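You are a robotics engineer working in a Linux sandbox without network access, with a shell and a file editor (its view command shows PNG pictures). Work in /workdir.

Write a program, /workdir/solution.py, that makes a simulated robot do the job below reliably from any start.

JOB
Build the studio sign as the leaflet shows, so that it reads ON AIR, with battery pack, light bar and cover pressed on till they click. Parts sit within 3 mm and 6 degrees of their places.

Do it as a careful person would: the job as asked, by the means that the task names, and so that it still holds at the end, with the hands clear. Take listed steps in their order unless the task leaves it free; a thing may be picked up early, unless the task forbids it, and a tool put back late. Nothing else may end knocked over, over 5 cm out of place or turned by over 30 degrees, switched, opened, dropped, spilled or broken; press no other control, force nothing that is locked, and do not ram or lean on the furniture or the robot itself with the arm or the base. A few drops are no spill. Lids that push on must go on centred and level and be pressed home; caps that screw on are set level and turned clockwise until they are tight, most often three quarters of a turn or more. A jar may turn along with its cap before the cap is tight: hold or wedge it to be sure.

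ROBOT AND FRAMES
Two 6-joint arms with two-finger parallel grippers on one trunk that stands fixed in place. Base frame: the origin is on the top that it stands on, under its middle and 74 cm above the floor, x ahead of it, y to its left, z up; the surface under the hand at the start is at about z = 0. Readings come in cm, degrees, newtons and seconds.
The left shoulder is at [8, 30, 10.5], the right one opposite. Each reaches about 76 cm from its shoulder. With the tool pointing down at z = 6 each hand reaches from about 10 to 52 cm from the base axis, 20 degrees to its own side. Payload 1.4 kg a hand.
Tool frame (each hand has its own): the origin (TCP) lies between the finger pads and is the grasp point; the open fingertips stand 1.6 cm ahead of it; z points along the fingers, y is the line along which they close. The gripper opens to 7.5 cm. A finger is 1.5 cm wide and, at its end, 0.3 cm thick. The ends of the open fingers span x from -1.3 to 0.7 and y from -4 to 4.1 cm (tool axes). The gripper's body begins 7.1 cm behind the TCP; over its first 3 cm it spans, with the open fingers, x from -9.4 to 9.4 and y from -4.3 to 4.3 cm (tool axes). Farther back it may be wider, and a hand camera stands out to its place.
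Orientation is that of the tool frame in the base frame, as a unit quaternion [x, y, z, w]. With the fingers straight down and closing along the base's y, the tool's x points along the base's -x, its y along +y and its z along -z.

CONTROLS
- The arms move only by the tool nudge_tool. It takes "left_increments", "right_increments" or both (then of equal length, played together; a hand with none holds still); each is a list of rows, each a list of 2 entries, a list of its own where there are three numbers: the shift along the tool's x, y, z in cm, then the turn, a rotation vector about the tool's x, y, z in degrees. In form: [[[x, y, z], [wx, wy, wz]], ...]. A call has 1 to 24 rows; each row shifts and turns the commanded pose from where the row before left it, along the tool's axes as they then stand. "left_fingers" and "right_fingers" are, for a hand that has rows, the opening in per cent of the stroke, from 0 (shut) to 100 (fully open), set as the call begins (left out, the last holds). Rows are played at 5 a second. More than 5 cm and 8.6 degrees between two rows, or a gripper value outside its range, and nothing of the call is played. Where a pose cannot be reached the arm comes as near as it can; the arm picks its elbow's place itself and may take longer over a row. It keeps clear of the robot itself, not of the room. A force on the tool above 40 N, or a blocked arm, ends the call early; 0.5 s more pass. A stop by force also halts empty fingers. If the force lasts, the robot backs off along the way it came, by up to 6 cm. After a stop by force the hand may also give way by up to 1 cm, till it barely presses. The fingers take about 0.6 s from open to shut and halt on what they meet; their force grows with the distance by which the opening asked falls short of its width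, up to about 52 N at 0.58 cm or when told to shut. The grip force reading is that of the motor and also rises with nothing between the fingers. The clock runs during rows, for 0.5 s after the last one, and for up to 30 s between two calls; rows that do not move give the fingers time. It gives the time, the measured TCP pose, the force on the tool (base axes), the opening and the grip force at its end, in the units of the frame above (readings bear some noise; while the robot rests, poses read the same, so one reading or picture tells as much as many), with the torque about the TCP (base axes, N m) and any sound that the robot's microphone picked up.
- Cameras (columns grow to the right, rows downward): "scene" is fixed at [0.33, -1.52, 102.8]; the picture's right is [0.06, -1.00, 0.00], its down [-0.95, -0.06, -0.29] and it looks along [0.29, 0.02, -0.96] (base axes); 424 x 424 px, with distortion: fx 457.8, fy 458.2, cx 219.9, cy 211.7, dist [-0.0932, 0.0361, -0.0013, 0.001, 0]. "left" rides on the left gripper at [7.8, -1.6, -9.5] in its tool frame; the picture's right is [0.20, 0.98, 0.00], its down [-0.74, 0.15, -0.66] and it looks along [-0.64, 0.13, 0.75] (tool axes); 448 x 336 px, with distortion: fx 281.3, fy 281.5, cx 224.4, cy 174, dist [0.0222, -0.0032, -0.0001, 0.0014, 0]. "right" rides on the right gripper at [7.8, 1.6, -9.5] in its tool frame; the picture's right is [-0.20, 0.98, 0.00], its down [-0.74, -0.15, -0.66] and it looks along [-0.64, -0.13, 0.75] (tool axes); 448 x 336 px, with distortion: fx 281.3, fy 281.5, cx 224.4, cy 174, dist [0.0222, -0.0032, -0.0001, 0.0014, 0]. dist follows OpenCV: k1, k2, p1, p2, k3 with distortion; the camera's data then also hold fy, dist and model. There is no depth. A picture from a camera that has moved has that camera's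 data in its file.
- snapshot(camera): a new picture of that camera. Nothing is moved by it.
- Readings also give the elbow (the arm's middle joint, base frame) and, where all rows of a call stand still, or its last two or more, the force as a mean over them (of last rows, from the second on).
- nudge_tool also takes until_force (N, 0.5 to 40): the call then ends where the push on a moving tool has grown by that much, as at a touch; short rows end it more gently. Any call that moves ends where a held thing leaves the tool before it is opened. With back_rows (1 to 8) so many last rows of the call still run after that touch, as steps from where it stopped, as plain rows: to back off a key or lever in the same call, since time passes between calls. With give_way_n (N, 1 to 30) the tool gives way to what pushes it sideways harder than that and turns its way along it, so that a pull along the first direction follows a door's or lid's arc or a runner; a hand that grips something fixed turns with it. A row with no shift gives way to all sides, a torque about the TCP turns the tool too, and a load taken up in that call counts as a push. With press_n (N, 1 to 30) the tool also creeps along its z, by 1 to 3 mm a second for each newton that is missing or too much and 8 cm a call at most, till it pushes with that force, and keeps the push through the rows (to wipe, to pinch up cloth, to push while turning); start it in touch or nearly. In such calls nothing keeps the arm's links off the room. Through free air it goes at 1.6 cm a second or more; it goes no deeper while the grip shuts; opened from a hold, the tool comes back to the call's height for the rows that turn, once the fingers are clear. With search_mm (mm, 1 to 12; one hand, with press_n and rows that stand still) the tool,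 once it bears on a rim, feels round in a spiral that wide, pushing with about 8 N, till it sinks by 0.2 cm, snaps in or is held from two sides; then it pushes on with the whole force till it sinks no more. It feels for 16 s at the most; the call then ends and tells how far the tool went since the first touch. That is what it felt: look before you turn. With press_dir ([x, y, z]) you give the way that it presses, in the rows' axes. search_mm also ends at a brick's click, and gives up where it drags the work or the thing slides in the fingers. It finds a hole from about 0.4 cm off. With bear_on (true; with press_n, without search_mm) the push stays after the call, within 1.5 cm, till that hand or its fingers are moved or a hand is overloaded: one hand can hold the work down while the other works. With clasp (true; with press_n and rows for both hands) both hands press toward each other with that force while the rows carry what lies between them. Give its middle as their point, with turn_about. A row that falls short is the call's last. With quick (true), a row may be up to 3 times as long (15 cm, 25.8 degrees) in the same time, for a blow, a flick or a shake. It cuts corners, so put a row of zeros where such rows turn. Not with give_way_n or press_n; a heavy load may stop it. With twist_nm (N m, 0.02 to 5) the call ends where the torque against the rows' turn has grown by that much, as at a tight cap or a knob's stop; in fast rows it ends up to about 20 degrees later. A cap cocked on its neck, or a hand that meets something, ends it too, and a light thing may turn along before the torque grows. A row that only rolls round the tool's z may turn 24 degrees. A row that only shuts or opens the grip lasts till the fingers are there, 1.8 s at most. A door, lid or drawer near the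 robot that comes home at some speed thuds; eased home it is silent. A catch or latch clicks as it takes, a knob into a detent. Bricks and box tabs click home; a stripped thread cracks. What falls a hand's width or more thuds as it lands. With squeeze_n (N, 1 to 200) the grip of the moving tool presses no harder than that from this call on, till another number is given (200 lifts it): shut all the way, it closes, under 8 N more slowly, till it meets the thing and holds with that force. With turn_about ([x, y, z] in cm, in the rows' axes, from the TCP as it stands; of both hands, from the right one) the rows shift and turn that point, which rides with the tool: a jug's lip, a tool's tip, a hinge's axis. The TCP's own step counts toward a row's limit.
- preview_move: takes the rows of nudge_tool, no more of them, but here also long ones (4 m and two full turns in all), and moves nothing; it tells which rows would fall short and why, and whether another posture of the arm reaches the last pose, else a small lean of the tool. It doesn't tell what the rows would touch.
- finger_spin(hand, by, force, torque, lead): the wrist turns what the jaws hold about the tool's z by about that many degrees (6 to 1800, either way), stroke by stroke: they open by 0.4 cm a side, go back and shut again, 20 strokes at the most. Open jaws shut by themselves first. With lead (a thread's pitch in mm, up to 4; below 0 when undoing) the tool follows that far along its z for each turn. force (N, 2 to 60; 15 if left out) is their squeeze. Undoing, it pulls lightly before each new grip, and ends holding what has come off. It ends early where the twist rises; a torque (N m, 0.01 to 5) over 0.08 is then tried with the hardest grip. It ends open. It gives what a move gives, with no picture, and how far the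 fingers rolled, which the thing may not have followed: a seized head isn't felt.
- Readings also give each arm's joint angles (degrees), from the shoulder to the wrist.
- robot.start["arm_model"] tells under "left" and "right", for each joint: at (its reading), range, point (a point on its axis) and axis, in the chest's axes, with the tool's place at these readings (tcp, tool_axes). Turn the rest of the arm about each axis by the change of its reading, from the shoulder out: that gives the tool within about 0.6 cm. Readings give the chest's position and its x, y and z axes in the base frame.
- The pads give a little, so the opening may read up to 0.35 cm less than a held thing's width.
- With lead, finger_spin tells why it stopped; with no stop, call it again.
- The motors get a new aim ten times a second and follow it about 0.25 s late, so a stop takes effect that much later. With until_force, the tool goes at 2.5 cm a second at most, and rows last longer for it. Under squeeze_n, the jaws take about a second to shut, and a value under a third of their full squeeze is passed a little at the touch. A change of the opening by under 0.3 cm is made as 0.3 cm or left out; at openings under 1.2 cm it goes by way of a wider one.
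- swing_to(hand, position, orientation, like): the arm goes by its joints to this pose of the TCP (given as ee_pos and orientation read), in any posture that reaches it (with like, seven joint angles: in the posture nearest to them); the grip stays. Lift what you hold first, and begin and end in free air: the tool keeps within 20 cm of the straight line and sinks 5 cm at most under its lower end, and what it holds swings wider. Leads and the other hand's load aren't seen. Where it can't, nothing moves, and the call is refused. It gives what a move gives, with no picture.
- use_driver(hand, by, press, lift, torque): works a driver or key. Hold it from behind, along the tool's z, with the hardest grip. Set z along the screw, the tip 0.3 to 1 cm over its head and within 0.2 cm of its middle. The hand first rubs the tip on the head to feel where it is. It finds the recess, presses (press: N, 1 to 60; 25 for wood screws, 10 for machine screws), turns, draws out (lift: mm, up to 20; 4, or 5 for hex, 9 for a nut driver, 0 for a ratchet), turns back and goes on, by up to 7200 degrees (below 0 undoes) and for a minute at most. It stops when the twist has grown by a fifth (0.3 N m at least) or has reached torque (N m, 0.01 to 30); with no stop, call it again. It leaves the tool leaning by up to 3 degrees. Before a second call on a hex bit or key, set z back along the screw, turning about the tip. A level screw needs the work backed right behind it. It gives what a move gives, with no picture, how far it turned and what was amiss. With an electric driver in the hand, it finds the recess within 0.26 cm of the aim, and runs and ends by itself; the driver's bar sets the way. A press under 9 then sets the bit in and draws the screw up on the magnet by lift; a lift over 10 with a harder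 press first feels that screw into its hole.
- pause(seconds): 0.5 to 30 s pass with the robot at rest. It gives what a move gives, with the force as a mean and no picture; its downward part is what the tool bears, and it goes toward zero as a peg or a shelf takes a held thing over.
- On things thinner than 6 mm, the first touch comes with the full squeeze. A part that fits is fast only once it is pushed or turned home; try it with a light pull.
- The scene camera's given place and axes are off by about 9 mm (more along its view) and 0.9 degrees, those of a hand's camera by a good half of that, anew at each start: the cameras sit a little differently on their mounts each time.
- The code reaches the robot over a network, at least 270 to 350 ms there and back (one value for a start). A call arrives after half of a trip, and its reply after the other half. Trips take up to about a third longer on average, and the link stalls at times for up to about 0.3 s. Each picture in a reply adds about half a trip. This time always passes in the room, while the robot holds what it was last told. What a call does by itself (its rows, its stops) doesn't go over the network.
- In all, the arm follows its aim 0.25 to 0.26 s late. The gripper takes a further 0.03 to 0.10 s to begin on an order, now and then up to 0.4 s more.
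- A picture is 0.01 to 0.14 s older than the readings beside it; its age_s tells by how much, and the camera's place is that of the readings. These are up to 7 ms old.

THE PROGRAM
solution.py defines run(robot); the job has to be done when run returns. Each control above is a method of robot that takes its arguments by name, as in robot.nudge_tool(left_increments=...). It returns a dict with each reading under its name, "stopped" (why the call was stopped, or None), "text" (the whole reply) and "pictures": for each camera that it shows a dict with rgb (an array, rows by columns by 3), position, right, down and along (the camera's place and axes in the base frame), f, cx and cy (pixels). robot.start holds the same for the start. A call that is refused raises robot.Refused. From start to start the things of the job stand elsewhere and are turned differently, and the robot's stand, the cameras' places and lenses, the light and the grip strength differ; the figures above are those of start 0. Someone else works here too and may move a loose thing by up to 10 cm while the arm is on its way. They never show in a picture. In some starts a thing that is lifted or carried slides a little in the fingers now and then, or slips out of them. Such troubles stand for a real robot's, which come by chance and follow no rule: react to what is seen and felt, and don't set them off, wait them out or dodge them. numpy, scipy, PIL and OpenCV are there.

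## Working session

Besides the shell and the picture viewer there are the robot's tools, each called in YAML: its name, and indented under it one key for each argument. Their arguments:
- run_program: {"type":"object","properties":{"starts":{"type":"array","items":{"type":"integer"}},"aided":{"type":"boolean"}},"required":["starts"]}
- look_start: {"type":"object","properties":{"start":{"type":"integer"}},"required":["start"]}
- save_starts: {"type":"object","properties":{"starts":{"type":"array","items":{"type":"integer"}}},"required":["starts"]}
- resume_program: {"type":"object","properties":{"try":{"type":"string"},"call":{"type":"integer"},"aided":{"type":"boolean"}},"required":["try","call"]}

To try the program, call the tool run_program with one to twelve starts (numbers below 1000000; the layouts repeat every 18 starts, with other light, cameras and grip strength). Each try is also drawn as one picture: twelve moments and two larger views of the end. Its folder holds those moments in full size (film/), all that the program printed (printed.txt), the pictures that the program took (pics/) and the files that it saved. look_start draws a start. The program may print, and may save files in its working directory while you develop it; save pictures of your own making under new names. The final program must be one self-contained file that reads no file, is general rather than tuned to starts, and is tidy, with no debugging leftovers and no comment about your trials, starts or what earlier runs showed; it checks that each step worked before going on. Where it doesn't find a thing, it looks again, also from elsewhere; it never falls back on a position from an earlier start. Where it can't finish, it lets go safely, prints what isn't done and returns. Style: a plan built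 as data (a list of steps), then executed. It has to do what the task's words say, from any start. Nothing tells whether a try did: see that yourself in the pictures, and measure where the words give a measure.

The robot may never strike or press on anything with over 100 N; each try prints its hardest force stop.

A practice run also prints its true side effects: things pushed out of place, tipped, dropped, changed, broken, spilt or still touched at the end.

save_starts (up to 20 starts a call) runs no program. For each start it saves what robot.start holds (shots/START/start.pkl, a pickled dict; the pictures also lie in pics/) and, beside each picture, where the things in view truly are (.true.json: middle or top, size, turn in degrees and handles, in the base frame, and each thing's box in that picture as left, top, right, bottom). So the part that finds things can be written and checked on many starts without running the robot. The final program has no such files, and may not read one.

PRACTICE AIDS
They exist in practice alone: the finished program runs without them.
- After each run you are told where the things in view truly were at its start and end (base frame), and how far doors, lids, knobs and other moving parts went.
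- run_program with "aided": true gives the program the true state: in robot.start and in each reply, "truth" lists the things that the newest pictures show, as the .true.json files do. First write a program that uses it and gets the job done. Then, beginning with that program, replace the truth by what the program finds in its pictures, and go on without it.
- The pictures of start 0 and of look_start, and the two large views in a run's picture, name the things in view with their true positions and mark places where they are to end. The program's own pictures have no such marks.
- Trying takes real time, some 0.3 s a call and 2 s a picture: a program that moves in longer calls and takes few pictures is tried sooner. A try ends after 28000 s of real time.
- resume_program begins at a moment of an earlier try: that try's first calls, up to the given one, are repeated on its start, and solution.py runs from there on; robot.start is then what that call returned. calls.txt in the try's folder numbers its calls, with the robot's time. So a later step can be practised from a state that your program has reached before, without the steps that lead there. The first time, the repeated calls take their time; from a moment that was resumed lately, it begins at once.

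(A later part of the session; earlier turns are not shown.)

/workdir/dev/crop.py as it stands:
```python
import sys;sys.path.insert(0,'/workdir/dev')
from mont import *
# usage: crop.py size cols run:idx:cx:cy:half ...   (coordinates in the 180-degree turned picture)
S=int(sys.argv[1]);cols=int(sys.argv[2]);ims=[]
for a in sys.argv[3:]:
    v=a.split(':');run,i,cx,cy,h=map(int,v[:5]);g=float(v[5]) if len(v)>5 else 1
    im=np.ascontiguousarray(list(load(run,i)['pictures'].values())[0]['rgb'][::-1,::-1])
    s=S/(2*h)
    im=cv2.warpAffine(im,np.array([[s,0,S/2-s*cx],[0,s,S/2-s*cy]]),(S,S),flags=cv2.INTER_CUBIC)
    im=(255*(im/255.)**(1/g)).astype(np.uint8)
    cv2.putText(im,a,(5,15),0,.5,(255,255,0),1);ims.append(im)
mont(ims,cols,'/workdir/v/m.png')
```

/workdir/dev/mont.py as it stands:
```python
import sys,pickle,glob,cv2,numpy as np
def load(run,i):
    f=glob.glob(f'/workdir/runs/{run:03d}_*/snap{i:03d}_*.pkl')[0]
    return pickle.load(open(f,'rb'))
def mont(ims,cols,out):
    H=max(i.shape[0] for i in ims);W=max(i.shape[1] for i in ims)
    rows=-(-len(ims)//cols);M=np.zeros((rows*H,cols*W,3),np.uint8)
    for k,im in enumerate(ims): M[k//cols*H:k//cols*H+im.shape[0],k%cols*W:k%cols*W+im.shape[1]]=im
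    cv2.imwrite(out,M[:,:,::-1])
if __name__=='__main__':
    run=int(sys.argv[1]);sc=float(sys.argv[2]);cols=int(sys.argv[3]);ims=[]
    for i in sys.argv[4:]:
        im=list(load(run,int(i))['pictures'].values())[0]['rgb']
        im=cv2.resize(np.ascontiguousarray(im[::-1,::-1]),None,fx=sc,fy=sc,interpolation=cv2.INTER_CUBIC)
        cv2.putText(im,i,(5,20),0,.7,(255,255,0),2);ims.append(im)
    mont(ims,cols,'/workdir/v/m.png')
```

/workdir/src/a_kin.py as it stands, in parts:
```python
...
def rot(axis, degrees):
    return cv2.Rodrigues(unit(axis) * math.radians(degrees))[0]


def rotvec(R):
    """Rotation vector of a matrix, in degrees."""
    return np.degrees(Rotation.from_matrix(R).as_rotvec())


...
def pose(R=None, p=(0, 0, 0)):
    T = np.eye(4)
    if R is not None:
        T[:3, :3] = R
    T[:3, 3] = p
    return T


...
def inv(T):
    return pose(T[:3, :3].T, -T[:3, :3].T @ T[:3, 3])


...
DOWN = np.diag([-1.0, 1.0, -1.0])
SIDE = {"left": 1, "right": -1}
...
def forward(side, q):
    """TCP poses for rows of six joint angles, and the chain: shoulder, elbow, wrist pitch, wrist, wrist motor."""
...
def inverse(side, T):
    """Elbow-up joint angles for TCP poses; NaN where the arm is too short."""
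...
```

View /workdir/start0/pics/000_scene.png

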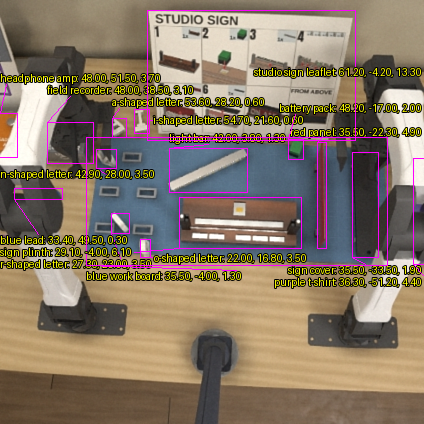

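```bash
cd /workdir; python3 -c "
import json
d=json.load(open('shots/0/pics/000_scene.true.json'))
print(json.dumps(d)[:3500])
"; cat runs/006_start0/printed.txt | head -70
```

```text
{"time_s": 0.0, "things": [{"name": "o-shaped letter", "centre": [22.0, 16.8, 3.5], "size": [3.3, 1.2, 5.8], "yaw": -174.0, "tilt": 0, "foot_top_z": [0.6, 6.4], "box": [140, 239, 150, 257]}, {"name": "n-shaped letter", "centre": [42.9, 28.0, 3.5], "size": [3.3, 1.2, 5.8], "yaw": 75.0, "tilt": 0, "foot_top_z": [0.6, 6.4], "box": [96, 149, 116, 168]}, {"name": "a-shaped letter", "centre": [53.6, 28.2, 0.6], "size": [3.3, 1.2, 5.8], "yaw": 126.0, "tilt": 91, "foot_top_z": [0.0, 1.2], "box": [112, 118, 126, 137]}, {"name": "i-shaped letter", "centre": [54.7, 21.6, 0.6], "size": [3.3, 1.2, 5.8], "yaw": 104.0, "tilt": 91, "foot_top_z": [0.0, 1.2], "box": [134, 109, 149, 133]}, {"name": "r-shaped letter", "centre": [27.3, 23.0, 3.5], "size": [3.3, 1.2, 5.8], "yaw": -134.0, "tilt": 0, "foot_top_z": [0.6, 6.4], "box": [111, 213, 129, 233]}, {"name": "red panel", "centre": [35.5, -22.3, 4.9], "size": [22.7, 0.4, 8.5], "yaw": 0.0, "tilt": 3, "foot_top_z": [0.6, 9.1], "box": [317, 142, 326, 248]}, {"name": "light bar", "centre": [42.0, 3.8, 1.3], "size": [20.0, 1.4, 2.2], "yaw": -61.0, "tilt": 90, "foot_top_z": [0.6, 2.0], "box": [169, 148, 247, 192]}, {"name": "battery pack", "centre": [48.2, -17.0, 2.0], "size": [2.6, 3.2, 2.8], "yaw": -110.0, "tilt": 0, "foot_top_z": [0.6, 3.4], "box": [288, 139, 303, 159]}, {"name": "sign cover", "centre": [35.5, -33.5, 1.9], "size": [26.0, 5.4, 0.9], "yaw": 0.0, "tilt": 0, "foot_top_z": [1.4, 2.3], "box": [352, 152, 378, 257]}, {"name": "field recorder", "centre": [48.0, 38.5, 3.1], "size": [11.0, 10.0, 6.1], "yaw": -90.0, "tilt": 0, "foot_top_z": [0.0, 6.1], "box":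 [47, 122, 93, 163]}, {"name": "purple t-shirt", "centre": [36.3, -51.2, 4.4], "corners": [[21.5, -44.7, 0.7], [26.2, -59.6, 0.2], [43.8, -57.5, 6.2], [43.4, -42.2, 0.3]], "top_z": 14.4, "own_corners": [[35.5, -41.8, 0.3], [38.1, -52.2, 0.2], [23.4, -43.1, 1.2], [42.2, -44.3, 0.1]], "lies_open": 0.12, "neck": [33.1, -62.2, 0.5], "box": [413, 158, 445, 264]}, {"name": "blue lead", "centre": [33.4, 49.5, 0.3], "corners": [[31.4, 61.2, 0.7], [31.4, 39.5, 0.2], [35.2, 39.8, 0.2], [35.6, 61.2, 0.7]], "top_z": 0.7, "box": [14, 188, 62, 199]}, {"name": "headphone amp", "centre": [48.0, 51.5, 3.7], "size": [9.0, 10.0, 7.4], "yaw": -90.0, "tilt": 0, "foot_top_z": [0.0, 7.4], "box": [-5, 113, 17, 157]}, {"name": "blue work board", "centre": [35.5, -4.0, 1.3], "size": [70.0, 29.0, 2.6], "yaw": -90.0, "tilt": 0, "foot_top_z": [0.0, 2.6], "box": [86, 137, 387, 265]}, {"name": "sign plinth", "centre": [29.1, -4.0, 6.1], "size": [26.0, 10.3, 11.0], "yaw": -90.0, "tilt": 0, "foot_top_z": [0.6, 11.6], "box": [179, 197, 301, 248]}, {"name": "studio sign leaflet", "centre": [61.2, -4.2, 13.3], "size": [42.0, 19.3, 26.5], "yaw": -90.0, "tilt": 0, "foot_top_z": [0.0, 26.5], "box": [147, 10, 355, 140]}]}
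swing 1.0 1.55 [ 38. -30.  16.] [-0.25  0.48  0.67] [ 0.33  0.04 -1.59  1.9  -0.83  0.74] [2.2, 1.0, 4.9]
refused [ 41. -10.  15.] it found no way there; nothing moved
swing 5.0 5.02 [ 41. -10.  15.] [-0.83 -4.95 -0.24] [ -5.14 -16.03  27.14 -14.44   0.93  -5.97] [-8.3, -3.3, -5.5]
refused [ 41. -10.  15.] it found no way there; nothing moved
swing 7.8 3.93 [ 41. -10.  15.] [-0.93 -4.6  -0.24] [ -4.72 -15.56  26.45 -13.89   0.84  -5.09] [-8.5, -4.3, -5.0]
refused [ 41.  -10.   15.3] it found no way there; nothing moved
swing 10.6 2.84 [ 41.  -10.   15.3] [-1.01 -4.18 -0.63] [ -4.12 -16.27  28.79 -15.51   0.87  -4.6 ] [-8.0, -4.4, -4.4]
refused [ 41. -10.  14.] it found no way there; nothing moved
swing 13.5 3.16 [ 41. -10.  14.] [-0.89 -3.75  0.44] [ -3.67 -12.37  19.24  -9.74   0.85  -3.92] [-7.9, -4.1, -4.6]
refused [41. -9. 14.] it found no way there; nothing moved
swing 16.3 2.51 [41. -9. 14.] [-0.81 -4.35  0.34] [ -4.37 -14.31  23.05 -11.76   0.82  -4.62] [-7.2, -3.9, -4.0]
refused [ 41. -10.  14.] it found no way there; nothing moved
swing 19.1 3.58 [ 41. -10.  14.] [-0.74 -3.06  0.13] [ -2.87 -11.18  18.1   -9.67   0.84  -3.35] [-9.7, -5.3, -4.7]
refused [ 40. -10.  14.] it found no way there; nothing moved
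swing 22.1 2.81 [ 40. -10.  14.] [ 0.06 -2.4  -0.05] [-2.58 -6.64 10.75 -6.39  0.8  -2.83] [-9.5, -5.7, -5.5]
refused [ 41. -10.  14.] it found no way there; nothing moved
swing 25.1 3.37 [ 41. -10.  14.] [-0.81 -2.   -0.27] [-1.57 -9.73 16.76 -9.3   0.82 -1.7 ] [-8.6, -4.4, -5.6]
swing 26.3 1.1 [ 41. -10.   6.] [-0.45 -0.8   0.57] [-0.4  -0.42 -0.39  2.24  0.57 -0.97] [1.7, 0.4, -0.2]
zero 27.3 1.05 [ 41.16 -10.46   6.47] [2.0, 0.9, 2.2] None []
zero 28.3 1.57 [ 41.16 -10.45   6.46] [2.5, 0.9, 1.3] None []
zero 29.3 0.96 [ 41.15 -10.45   6.46] [2.3, -0.8, 1.7] None []
shut 30.7 1.39 [ 41.12 -10.43   6.44] [-1.6, -2.6, 0.2] None []
touch 34.1 4.29 [ 41.33 -10.36   2.3 ] [-0.1, -0.7, 1.5] stopped in row 12 (right hand): the force on the tool changed by as much as was asked; the commanded pose now lies on the row's line, as far along as the tool got ["stopped in row 12 (right hand): the force on the tool changed by as much as was asked; the commanded pose now lies on the row's line, as far along as the tool got"]
zero 35.1 2.24 [ 41.33 -10.37   2.31] [-0.8, -0.7, 0.9] None []
zero 36.1 1.64 [ 41.33 -10.37   2.31] [0.1, -0.9, 0.0] None []
up 37.4 1.46 [ 41.05 -10.51   2.46] [-4.8, -2.5, -3.5] None []
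press 40.2 3.88 [ 41.41 -10.36   2.18] [6.2, 3.6, 10.3] None []
zero 41.2 2.28 [ 41.41 -10.36   2.18] [6.3, 3.0, 10.6] None []
up 42.4 1.98 [ 41.38 -10.33   2.22] [0.6, 0.2, 6.4] None []
press 45.2 4.88 [ 41.36 -10.3    1.98] [2.3, 0.6, 22.1] None []
up 46.4 2.56 [ 41.36 -10.34   2.02] [-2.0, -1.2, 18.3] None []
search 63.4 34.71 [ 41.43 -10.5    2.11] [0.4, 0.5, 10.5] None ['the right tool went since the first touch: [0.01, 0.0, 0.0]']
up 64.7 3.05 [ 41.43 -10.52   2.15] [-4.7, -1.7, 6.6] None []
deep 67.1 4.81 [ 41.44 -10.49   2.06] [3.7, 2.0, 17.4] None []
deep 68.3 2.45 [ 41.46 -10.48   2.06] [2.3, 1.5, 18.7] None []
deep 69.5 2.31 [ 41.46 -10.47   2.04] [3.7, 1.0, 21.2] None []
up 70.9 3.31 [ 41.44 -10.54   2.16] [-5.4, -2.1, 7.4] None []
every row is in reach
swing 72.4 1.92 [ 41. -10.   6.] [ 0.87 -0.06 -0.22] [-0.47 -0.45  0.93 -2.68  0.19 -0.82] [-3.9, -2.8, -1.1]
swing 73.6 1.42 [ 38. -10.   4.] [-0.4  -0.61 -0.77] [-0.36  1.99 -0.88  1.96  0.17 -0.92] [7.6, 3.8, 0.1]
push 76.8 4.33 [ 34.6  -10.38   3.4 ] [9.7, 1.2, 0.7] None []
back 78.2 2.89 [ 36.08 -10.02   4.01] [-7.3, -3.0, -1.4] None []
refused [ 41. -10.  14.] it found no way there; nothing moved
swing 82.4 4.94 [ 41. -10.  14.] [-0.85  0.05 -1.95] [ 0.75 -6.32 15.3  -9.89  0.48  0.75] [-9.4, -4.3, -4.6]
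```

```bash
cd /workdir; cat > dev/lay.py <<'E'
import json,glob
def things(s):
    out={}
    for c in('scene','left','right'):
        for t in json.load(open(f'/workdir/shots/{s}/pics/000_{c}.true.json'))['things']: out.setdefault(t['name'],t)
    return out
if __name__=='__main__':
  for s in range(18):
    T=things(s);b=T['blue work board']['centre']
    l=f'{s:2d} B{b[0]:.0f},{b[1]:.0f} '
    for n,k in[('O','o-shaped letter'),('N','n-shaped letter'),('A','a-shaped letter'),('I','i-shaped letter'),('R','r-shaped letter'),('bar','light bar'),('bat','battery pack')]:
        t=T.get(k)
        l+=f"{n}:?? " if not t else f"{n}({t['centre'][0]:.0f},{t['centre'][1]:.0f},{t['centre'][2]:.1f} y{t['yaw']:.0f} t{t['tilt']}) "
    for k in('red panel','sign cover'):
        t=T.get(k); l+= '?' if not t else f"[{t['centre'][0]-b[0]:.1f},{t['centre'][1]-b[1]:.1f} y{t['yaw']:.0f} t{t['tilt']}]"
    print(l)
E
python3 dev/lay.py; ls runs/003_start0 | head -40; python3 dev/mont.py 3 1 4 0 1 2 3 4 5 6 7 8 9 10 11 12 13 14 15 16 17 18 19 20 21 22
```

```text
 0 B36,-4 O(22,17,3.5 y-174 t0) N(43,28,3.5 y75 t0) A(54,28,0.6 y126 t91) I(55,22,0.6 y104 t91) R(27,23,3.5 y-134 t0) bar(42,4,1.3 y-61 t90) bat(48,-17,2.0 y-110 t0) [0.0,-18.3 y0 t3][0.0,-29.5 y0 t0]
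 1 B36,-4 O(20,12,2.9 y88 t0) N(54,29,0.6 y114 t91) A(50,21,3.5 y132 t0) I(44,28,3.5 y130 t0) R(27,35,0.6 y146 t91) bar(40,0,1.7 y-90 t0) bat(45,3,2.0 y155 t0) [0.0,-18.3 y0 t3][0.0,-29.5 y0 t0]
 2 B36,-4 O(29,13,3.5 y90 t0) N(36,18,3.5 y-90 t0) A(40,24,3.5 y177 t0) I(39,38,1.4 y-88 t98) R(31,26,3.5 y41 t0) bar(42,5,1.3 y63 t90) bat(35,-27,2.0 y91 t0) [0.0,-18.3 y0 t3][0.0,-29.5 y0 t0]
 3 B36,-4 O(17,16,2.9 y151 t0) N(49,29,3.5 y85 t0) A(40,22,3.5 y131 t0) I(34,35,0.6 y-154 t91) R(17,25,0.6 y77 t91) bar(46,8,1.3 y-83 t90) bat(44,-7,2.0 y-116 t0) [0.0,-18.3 y0 t3][0.0,-29.5 y0 t0]
 4 B36,-14 O(18,-6,0.6 y136 t91) N(50,20,3.5 y-39 t0) A(40,10,3.5 y175 t0) I(45,8,3.5 y-85 t0) R(21,11,3.5 y46 t0) bar(42,-20,1.3 y108 t90) bat(43,-8,2.0 y10 t0) [0.0,-18.3 y0 t3][0.0,-29.5 y0 t0]
 5 B36,-4 O(14,15,2.9 y-79 t0) N(36,18,3.5 y-90 t0) A(48,29,3.5 y-61 t0) I(39,18,3.5 y77 t0) R(31,26,3.5 y77 t0) bar(40,0,1.7 y-90 t0) bat(46,6,2.0 y175 t0) [0.0,-18.3 y0 t3][0.0,-29.5 y0 t0]
 6 B36,-24 O(32,-6,3.5 y153 t0) N(41,4,3.5 y-99 t0) A(48,3,3.5 y33 t0) I(36,7,3.5 y-90 t0) R(12,6,2.9 y94 t0) bar(45,-17,1.3 y110 t90) bat(43,-37,2.0 y78 t0) [0.0,-18.3 y0 t3][0.0,-29.5 y0 t0]
 7 B36,-9 O(18,-4,2.9 y-59 t0) N(36,13,3.5 y-90 t0) A(53,21,0.6 y-137 t91) I(39,21,3.5 y7 t0) R(18,14,2.9 y-144 t0) bar(43,-4,1.3 y-102 t90) bat(46,-18,2.0 y166 t0) [0.0,-18.3 y0 t3][0.0,-29.5 y0 t0]
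 8 B36,-24 O(17,-15,2.9 y64 t0) N(41,-1,3.5 y158 t0) A(43,7,3.5 y135 t0) I(50,8,3.5 y78 t0) R(8,5,2.9 y-160 t0) bar(44,-18,1.3 y100 t90) bat(47,-31,2.0 y-8 t0) [0.0,-18.3 y0 t3][0.0,-29.5 y0 t0]
 9 B36,-4 O(18,3,2.9 y101 t0) N(36,18,3.5 y-90 t0) A(55,26,1.1 y-3 t106) I(39,25,3.5 y-62 t0) R(18,16,0.9 y147 t94) bar(43,3,1.3 y77 t90) bat(44,-13,2.0 y-64 t0) [0.0,-18.3 y0 t3][0.0,-29.5 y0 t0]
10 B36,-9 O(31,8,3.5 y38 t0) N(44,22,3.5 y-25 t0) A(56,22,0.6 y84 t91) I(49,24,3.5 y-68 t0) R(18,24,2.9 y-83 t0) bar(41,-1,1.3 y69 t90) bat(49,-17,2.0 y-1 t0) [0.0,-18.3 y0 t3][0.0,-29.5 y0 t0]
11 B36,-24 O(29,-6,3.5 y-147 t0) N(50,10,3.5 y9 t0) A(40,2,3.5 y45 t0) I(50,4,3.5 y-128 t0) R(13,5,2.9 y-36 t0) bar(40,-28,1.3 y-101 t90) bat(46,-25,2.0 y-81 t0) [0.0,-18.3 y0 t3][0.0,-29.5 y0 t0]
12 B36,6 O(24,23,3.5 y42 t0) N(53,33,0.6 y-76 t91) A(44,40,3.5 y162 t0) I(40,28,3.5 y-40 t0) R(14,46,2.9 y130 t0) bar(45,1,1.3 y98 t90) bat(37,-17,2.0 y-138 t0) [0.0,-18.3 y0 t3][0.0,-29.5 y0 t0]
13 B36,-4 O(31,19,3.5 y38 t0) N(48,29,3.5 y148 t0) A(47,22,3.5 y59 t0) I(39,30,3.5 y-55 t0) R(26,34,2.9 y144 t0) bar(46,-0,1.3 y-90 t90) bat:?? [0.0,-18.3 y0 t3][0.0,-29.5 y0 t0]
14 B30,-9 O(13,-6,0.9 y-42 t94) N(49,20,0.6 y-113 t91) A(44,15,3.5 y-167 t0) I(32,30,0.6 y23 t91) R(25,23,3.5 y-153 t0) bar(39,3,1.3 y109 t90) bat(42,-12,2.0 y146 t0) [0.0,-18.3 y0 t3][0.0,-29.5 y0 t0]
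15 B30,-9 O(18,12,3.5 y-15 t0) N(49,23,0.6 y106 t91) A(34,30,0.6 y180 t91) I(36,17,3.5 y-3 t0) R(25,16,3.5 y82 t0) bar(42,-12,1.3 y-92 t90) bat(35,-10,2.0 y-145 t0) [0.0,-18.3 y0 t3][0.0,-29.5 y0 t0]
16 B36,-4 O(23,13,3.5 y149 t0) N(40,29,3.5 y-129 t0) A(46,18,3.5 y81 t0) I(36,22,3.5 y25 t0) R:?? bar(46,3,1.3 y81 t90) bat(43,-12,2.0 y-132 t0) [0.0,-18.3 y0 t3][0.0,-29.5 y0 t0]
17 B30,-9 O(24,9,3.5 y-9 t0) N(41,20,3.5 y167 t0) A(44,15,3.5 y25 t0) I(30,19,3.5 y2 t0) R(7,14,2.9 y161 t0) bar(36,-7,1.3 y96 t90) bat(42,2,2.0 y-99 t0) [0.0,-18.3 y0 t3][0.0,-29.5 y0 t0]
calls.txt
film
film.png
pics
printed.txt
snap000_right.pkl
snap001_right.pkl
snap002_right.pkl
snap003_right.pkl
snap004_right.pkl
snap005_right.pkl
snap006_right.pkl
snap007_right.pkl
snap008_right.pkl
snap009_right.pkl
snap010_right.pkl
snap011_right.pkl
snap012_right.pkl
snap013_right.pkl
snap014_left.pkl
snap015_left.pkl
snap016_left.pkl
snap017_left.pkl
snap018_left.pkl
snap019_left.pkl
snap020_left.pkl
snap021_left.pkl
snap022_scene.pkl
solution.py
```

View /workdir/v/m.png

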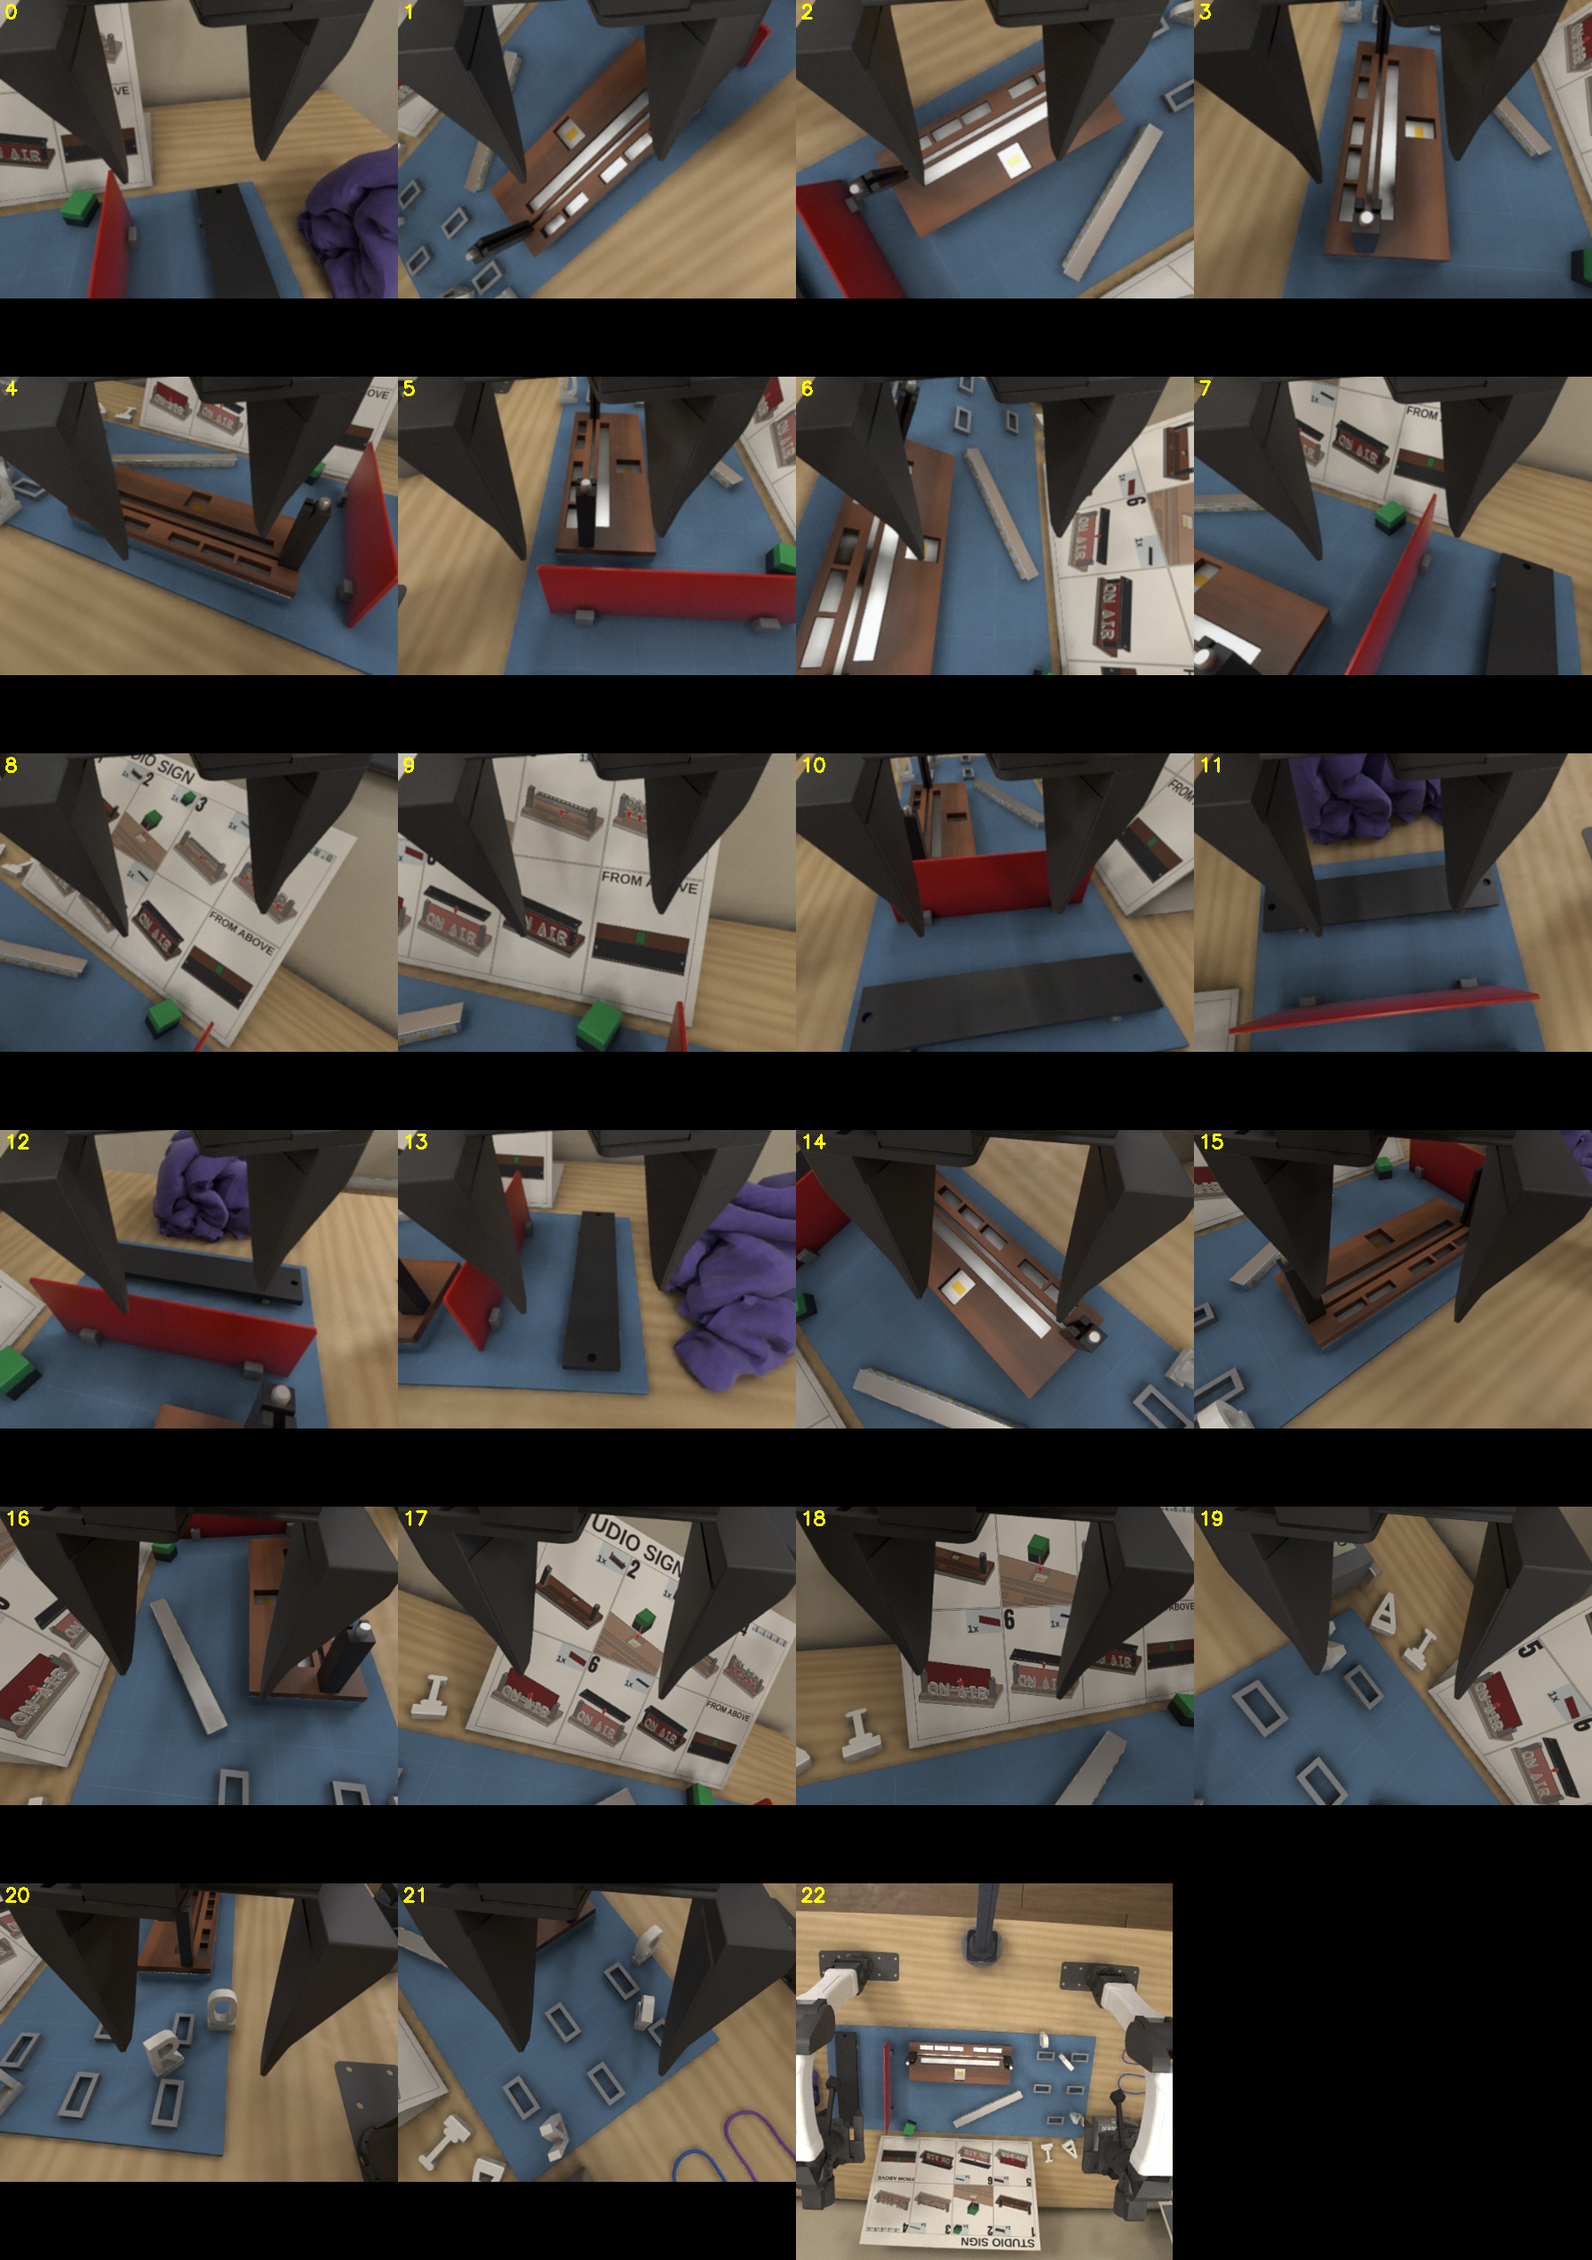

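```bash
cd /workdir; python3 dev/crop.py 400 4 3:17:35:215:40 3:18:75:255:40 3:19:215:120:45 3:19:255:160:40 3:20:185:190:45 3:20:250:142:40 3:21:52:295:42 3:21:178:287:42 3:21:280:145:35 3:21:282:65:35 3:6:320:260:50 3:9:110:200:60
```

```text
(no output)
```

View /workdir/v/m.png

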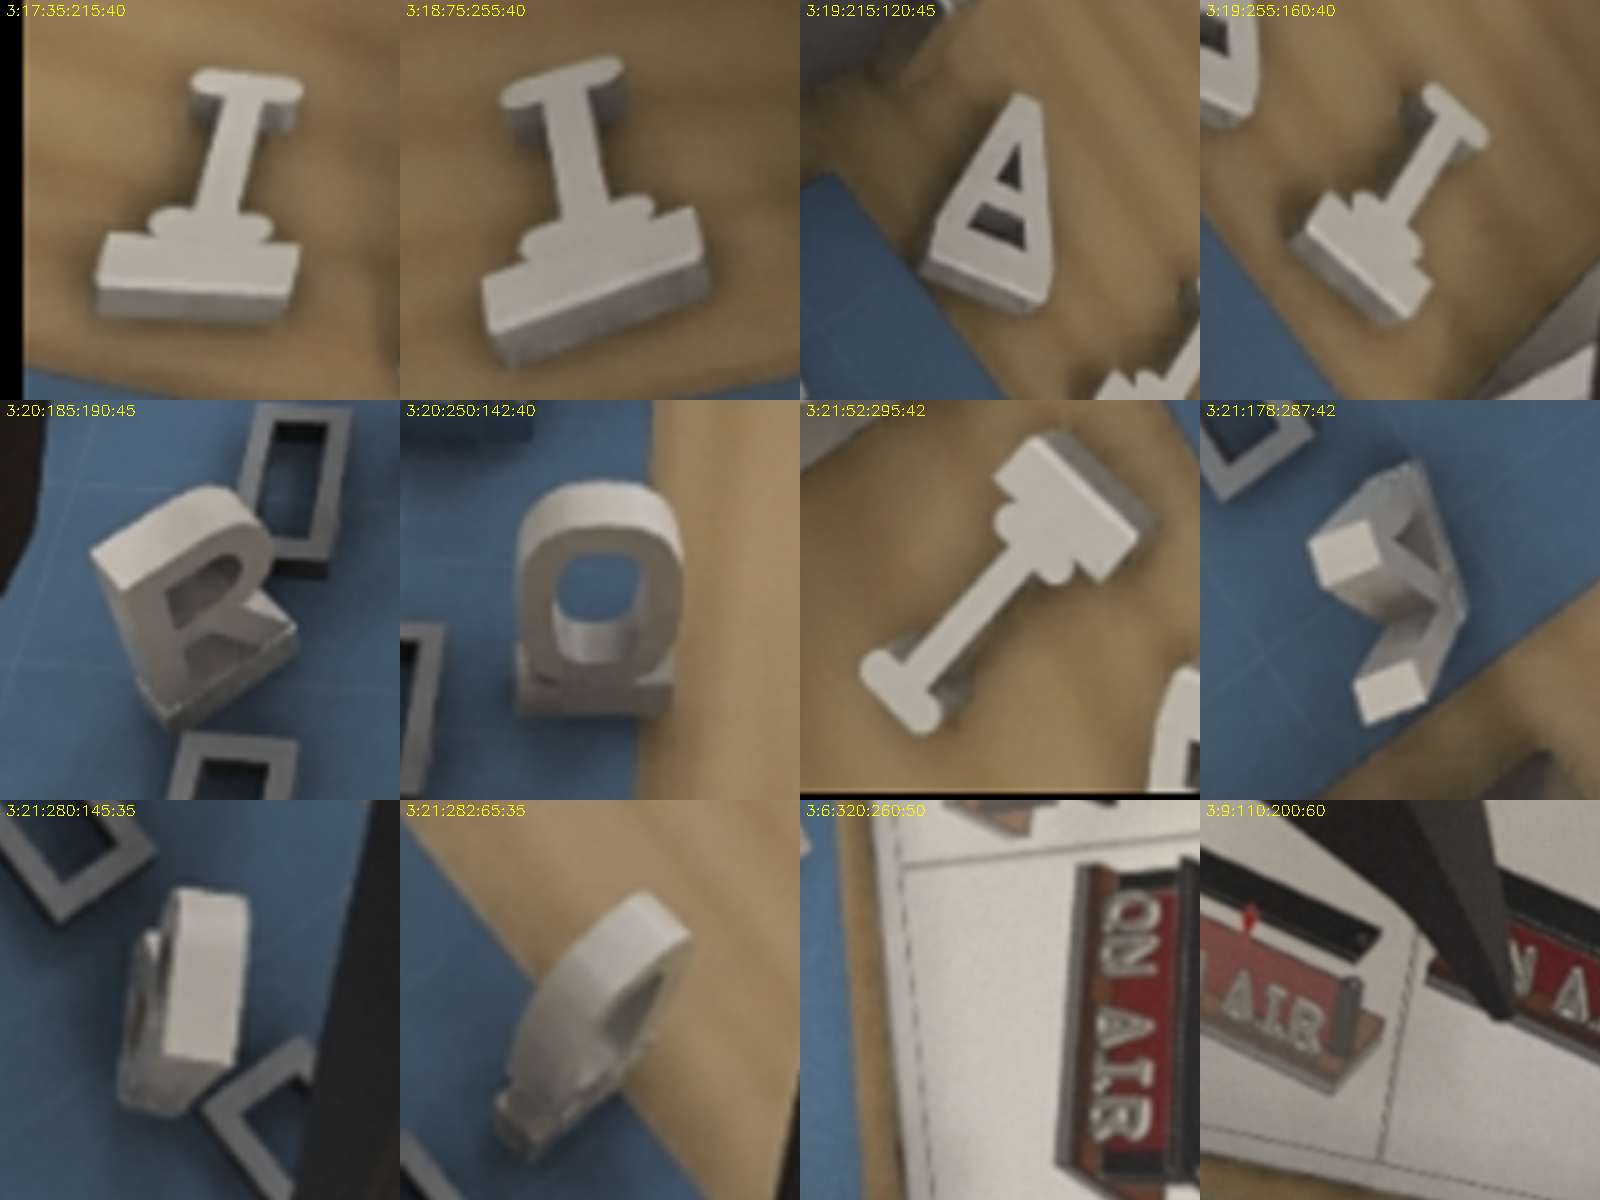

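```bash
cd /workdir; cat > dev/e4.py <<'E'
import pickle,time
np.set_printoptions(precision=2,suppress=True,linewidth=200)
def rp(r,h): return pose(Rotation.from_quat(r[h+'_orientation']).as_matrix(),r[h+'_ee_pos'])
def run(robot):
    log=[];rng=np.random.default_rng(0)
    qc={h:inverse(h,rp(robot.start,h)) for h in SIDE}
    def go(goal,n,tag,rest=0):
        a={}
        for h in SIDE:
            Ts=forward(h,qc[h]+np.linspace(0,1,n+1)[:,None]*(goal[h]-qc[h]))[0]
            a[h+'_increments']=[[(inv(A)@B)[:3,3].tolist(),rotvec((inv(A)@B)[:3,:3]).tolist()] for A,B in zip(Ts,Ts[1:])]+[[[0,0,0],[0,0,0]]]*rest
            qc[h]=goal[h]
        r=robot.nudge_tool(**a);r.pop('pictures',0)
        log.append((tag,{h:qc[h].copy() for h in SIDE},r))
    home={'left':inverse('left',pose(rot(X,-15)@rot(Z,-70)@DOWN,[30,22,14])),'right':inverse('right',pose(rot(Y,-25)@DOWN,[44,-24,18]))}
    print(home)
    go(home,16,'home')
    for s in [0]+[.25]*12+[0]+[-.25]*16+[.1]*5+[.5]*6+[.05]*8+[-2,-.3,-.3,-.3,-.1,-.1,3,0]:
        go({h:qc[h]+s for h in SIDE},1,s)
    for k in range(25):
        go({h:home[h]+rng.uniform(-2.5,2.5,6) for h in SIDE},2,'r',rest=2*(k%2))
    pickle.dump(log,open('log.pkl','wb'))
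E
cat src/a_kin.py dev/e4.py > solution.py
```

```text
(no output)
```

run_program:
  starts: [0,1]
  aided: true

```text
start 0: the program crashed; ended at 62 s after 57 calls; force stops 0; side effects: none; picture: runs/007_start0/film.png
truly, at the start (base frame, cm): o-shaped letter middle [22.0, 16.8, 3.5], turned -174.0 degrees; n-shaped letter middle [42.9, 28.0, 3.5], turned 75.0 degrees; a-shaped letter middle [53.6, 28.2, 0.6], turned 126.0 degrees; i-shaped letter middle [54.7, 21.6, 0.6], turned 104.0 degrees; r-shaped letter middle [27.3, 23.0, 3.5], turned -134.0 degrees; red panel middle [35.5, -22.3, 4.9], turned 0.0 degrees; light bar middle [42.0, 3.8, 1.3], turned -61.0 degrees; battery pack middle [48.2, -17.0, 2.0], turned -110.0 degrees; sign cover middle [35.5, -33.5, 1.9], turned 0.0 degrees; field recorder middle [48.0, 38.5, 3.1], turned -90.0 degrees; purple t-shirt middle [36.3, -51.2, 4.4], its own corners (two of the hem, then the upper outer ends) [[35.5, -41.8, 0.3], [38.1, -52.2, 0.2], [23.4, -43.1, 1.2], [42.2, -44.3, 0.1]], the middle of its top edge [33.1, -62.2, 0.5], 12% lying open; blue lead middle [33.4, 49.5, 0.3]; headphone amp middle [48.0, 51.5, 3.7], turned -90.0 degrees; blue work board middle [35.5, -4.0, 1.3], turned -90.0 degrees; sign plinth middle [29.1, -4.0, 6.1], turned -90.0 degrees; studio sign leaflet middle [61.2, -4.2, 13.3], turned -90.0 degrees
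truly, at the end (base frame, cm): o-shaped letter middle [22.0, 16.8, 3.5], turned -174.0 degrees; n-shaped letter middle [42.9, 28.0, 3.5], turned 75.0 degrees; a-shaped letter middle [53.6, 28.2, 0.6], turned 126.0 degrees; i-shaped letter middle [54.7, 21.6, 0.6], turned 104.0 degrees; r-shaped letter middle [27.3, 23.0, 3.5], turned -134.0 degrees; red panel middle [35.5, -22.3, 4.9], turned 0.0 degrees; light bar middle [42.0, 3.8, 1.3], turned -61.0 degrees; battery pack middle [48.2, -17.0, 2.0], turned -110.0 degrees; sign cover middle [35.5, -33.5, 1.9], turned 0.0 degrees; field recorder middle [48.0, 38.5, 3.1], turned -90.0 degrees; blue work board middle [35.5, -4.0, 1.3], turned -90.0 degrees; studio sign leaflet middle [61.2, -4.2, 13.3], turned -90.0 degrees; sign plinth middle [29.1, -4.0, 6.1], turned -90.0 degrees; purple lead middle [25.5, 49.5, 0.3]; blue lead middle [33.4, 49.5, 0.3]; purple t-shirt middle [36.3, -51.2, 4.4], its own corners (two of the hem, then the upper outer ends) [[35.5, -41.8, 0.3], [38.1, -52.2, 0.2], [23.4, -43.1, 1.2], [42.2, -44.3, 0.1]], the middle of its top edge [33.1, -62.2, 0.5], 12% lying open
{'left': array([ 16.78,  -2.39, 102.44,  75.53,  75.65, -52.67]), 'right': array([ 9.74, 12.55, 78.88, 63.89, 94.1 ,  8.84])}
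Traceback (most recent call last):
  File "solution.py", line 170, in run
    go({h:qc[h]+s for h in SIDE},1,s)
    ~~^^^^^^^^^^^^^^^^^^^^^^^^^^^^^^^
  File "solution.py", line 164, in go
    r=robot.nudge_tool(**a);r.pop('pictures',0)
Refused: row 1 steps farther than a row can; nothing moved

start 1: the program crashed; ended at 66 s after 57 calls; force stops 0; side effects: none; picture: runs/007_start1/film.png
truly, at the start (base frame, cm): o-shaped letter middle [19.6, 11.8, 2.9], turned 88.0 degrees; n-shaped letter middle [53.6, 29.2, 0.6], turned 114.0 degrees; a-shaped letter middle [49.7, 20.8, 3.5], turned 132.0 degrees; i-shaped letter middle [43.8, 28.1, 3.5], turned 130.0 degrees; r-shaped letter middle [26.6, 35.2, 0.6], turned 146.0 degrees; red panel middle [35.5, -22.3, 4.9], turned 0.0 degrees; light bar middle [39.5, 0.0, 1.7], turned -90.0 degrees; battery pack middle [45.1, 2.6, 2.0], turned 155.0 degrees; sign cover middle [35.5, -33.5, 1.9], turned 0.0 degrees; field recorder middle [48.0, 38.5, 3.1], turned -90.0 degrees; blue lead middle [33.4, 49.5, 0.3]; purple t-shirt middle [36.3, -51.2, 4.4], its own corners (two of the hem, then the upper outer ends) [[35.5, -41.8, 0.3], [38.1, -52.2, 0.2], [23.4, -43.1, 1.2], [42.2, -44.3, 0.1]], the middle of its top edge [33.1, -62.2, 0.5], 12% lying open; headphone amp middle [48.0, 51.5, 3.7], turned -90.0 degrees; purple lead middle [25.5, 49.5, 0.3]; blue work board middle [35.5, -4.0, 1.3], turned -90.0 degrees; sign plinth middle [29.1, -4.0, 6.1], turned -90.0 degrees
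truly, at the end (base frame, cm): o-shaped letter middle [19.6, 11.8, 2.9], turned 88.0 degrees; n-shaped letter middle [53.6, 29.2, 0.6], turned 114.0 degrees; a-shaped letter middle [49.7, 20.8, 3.5], turned 132.0 degrees; i-shaped letter middle [43.8, 28.1, 3.5], turned 130.0 degrees; r-shaped letter middle [26.6, 35.2, 0.6], turned 146.0 degrees; red panel middle [35.5, -22.3, 4.9], turned 0.0 degrees; light bar middle [39.5, 0.0, 1.7], turned -90.0 degrees; battery pack middle [45.1, 2.6, 2.0], turned 155.0 degrees; sign cover middle [35.5, -33.5, 1.9], turned 0.0 degrees; field recorder middle [48.0, 38.5, 3.1], turned -90.0 degrees; blue work board middle [35.5, -4.0, 1.3], turned -90.0 degrees; studio sign leaflet middle [61.1, -4.2, 13.3], turned -90.0 degrees; sign plinth middle [29.1, -4.0, 6.1], turned -90.0 degrees; blue lead middle [33.4, 49.5, 0.3]; purple lead middle [25.5, 49.5, 0.3]; purple t-shirt middle [36.3, -51.2, 4.4], its own corners (two of the hem, then the upper outer ends) [[35.5, -41.8, 0.3], [38.1, -52.2, 0.2], [23.4, -43.1, 1.2], [42.2, -44.3, 0.1]], the middle of its top edge [33.1, -62.2, 0.5], 12% lying open
{'left': array([ 16.78,  -2.39, 102.44,  75.53,  75.65, -52.67]), 'right': array([ 9.74, 12.55, 78.88, 63.89, 94.1 ,  8.84])}
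Traceback (most recent call last):
  File "solution.py", line 170, in run
    go({h:qc[h]+s for h in SIDE},1,s)
    ~~^^^^^^^^^^^^^^^^^^^^^^^^^^^^^^^
  File "solution.py", line 164, in go
    r=robot.nudge_tool(**a);r.pop('pictures',0)
Refused: row 1 steps farther than a row can; nothing moved
```

```bash
cd /workdir; ls -la --time-style=full-iso runs/007_start0 runs/007_start1; head -5 runs/007_start0/calls.txt; sed -i 's/go({h:qc\[h\]+s for h in SIDE},1,s)/go({h:qc[h]+s for h in SIDE},1+int(abs(s)>1),s)/; s/2.5,6) for h in SIDE},2,/2.5,6) for h in SIDE},3,/' dev/e4.py; cat src/a_kin.py dev/e4.py > solution.py
```

```text
runs/007_start0:
total 1096
drwxr-xr-x 4 agent agent    4096 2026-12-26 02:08:23.483562464 +0000 .
drwxr-xr-x 9 agent agent    4096 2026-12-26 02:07:10.603559390 +0000 ..
-rw-r--r-- 1 agent agent    1161 1970-01-01 00:00:00.000000000 +0000 calls.txt
drwxr-xr-x 2 agent agent    4096 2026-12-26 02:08:23.471562464 +0000 film
-rw-r--r-- 1 agent agent 1087105 1970-01-01 00:00:00.000000000 +0000 film.png
drwxr-xr-x 2 agent agent    4096 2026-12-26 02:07:09.560195263 +0000 pics
-rw-r--r-- 1 agent agent     831 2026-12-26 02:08:15.903562145 +0000 printed.txt
-rw-r--r-- 1 agent agent    6363 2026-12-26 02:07:09.057225123 +0000 solution.py

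runs/007_start1:
total 1196
drwxr-xr-x 4 agent agent    4096 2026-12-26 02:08:28.063562657 +0000 .
drwxr-xr-x 9 agent agent    4096 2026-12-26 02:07:10.603559390 +0000 ..
-rw-r--r-- 1 agent agent    1161 1970-01-01 00:00:00.000000000 +0000 calls.txt
drwxr-xr-x 2 agent agent    4096 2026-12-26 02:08:28.051562657 +0000 film
-rw-r--r-- 1 agent agent 1190388 1970-01-01 00:00:00.000000000 +0000 film.png
drwxr-xr-x 2 agent agent    4096 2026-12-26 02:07:11.104190707 +0000 pics
-rw-r--r-- 1 agent agent     831 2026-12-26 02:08:20.279562329 +0000 printed.txt
-rw-r--r-- 1 agent agent    6363 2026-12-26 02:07:10.608121912 +0000 solution.py
1 3.9 s nudge_tool
2 4.9 s nudge_tool
3 5.9 s nudge_tool
4 6.9 s nudge_tool
5 7.9 s nudge_tool
```

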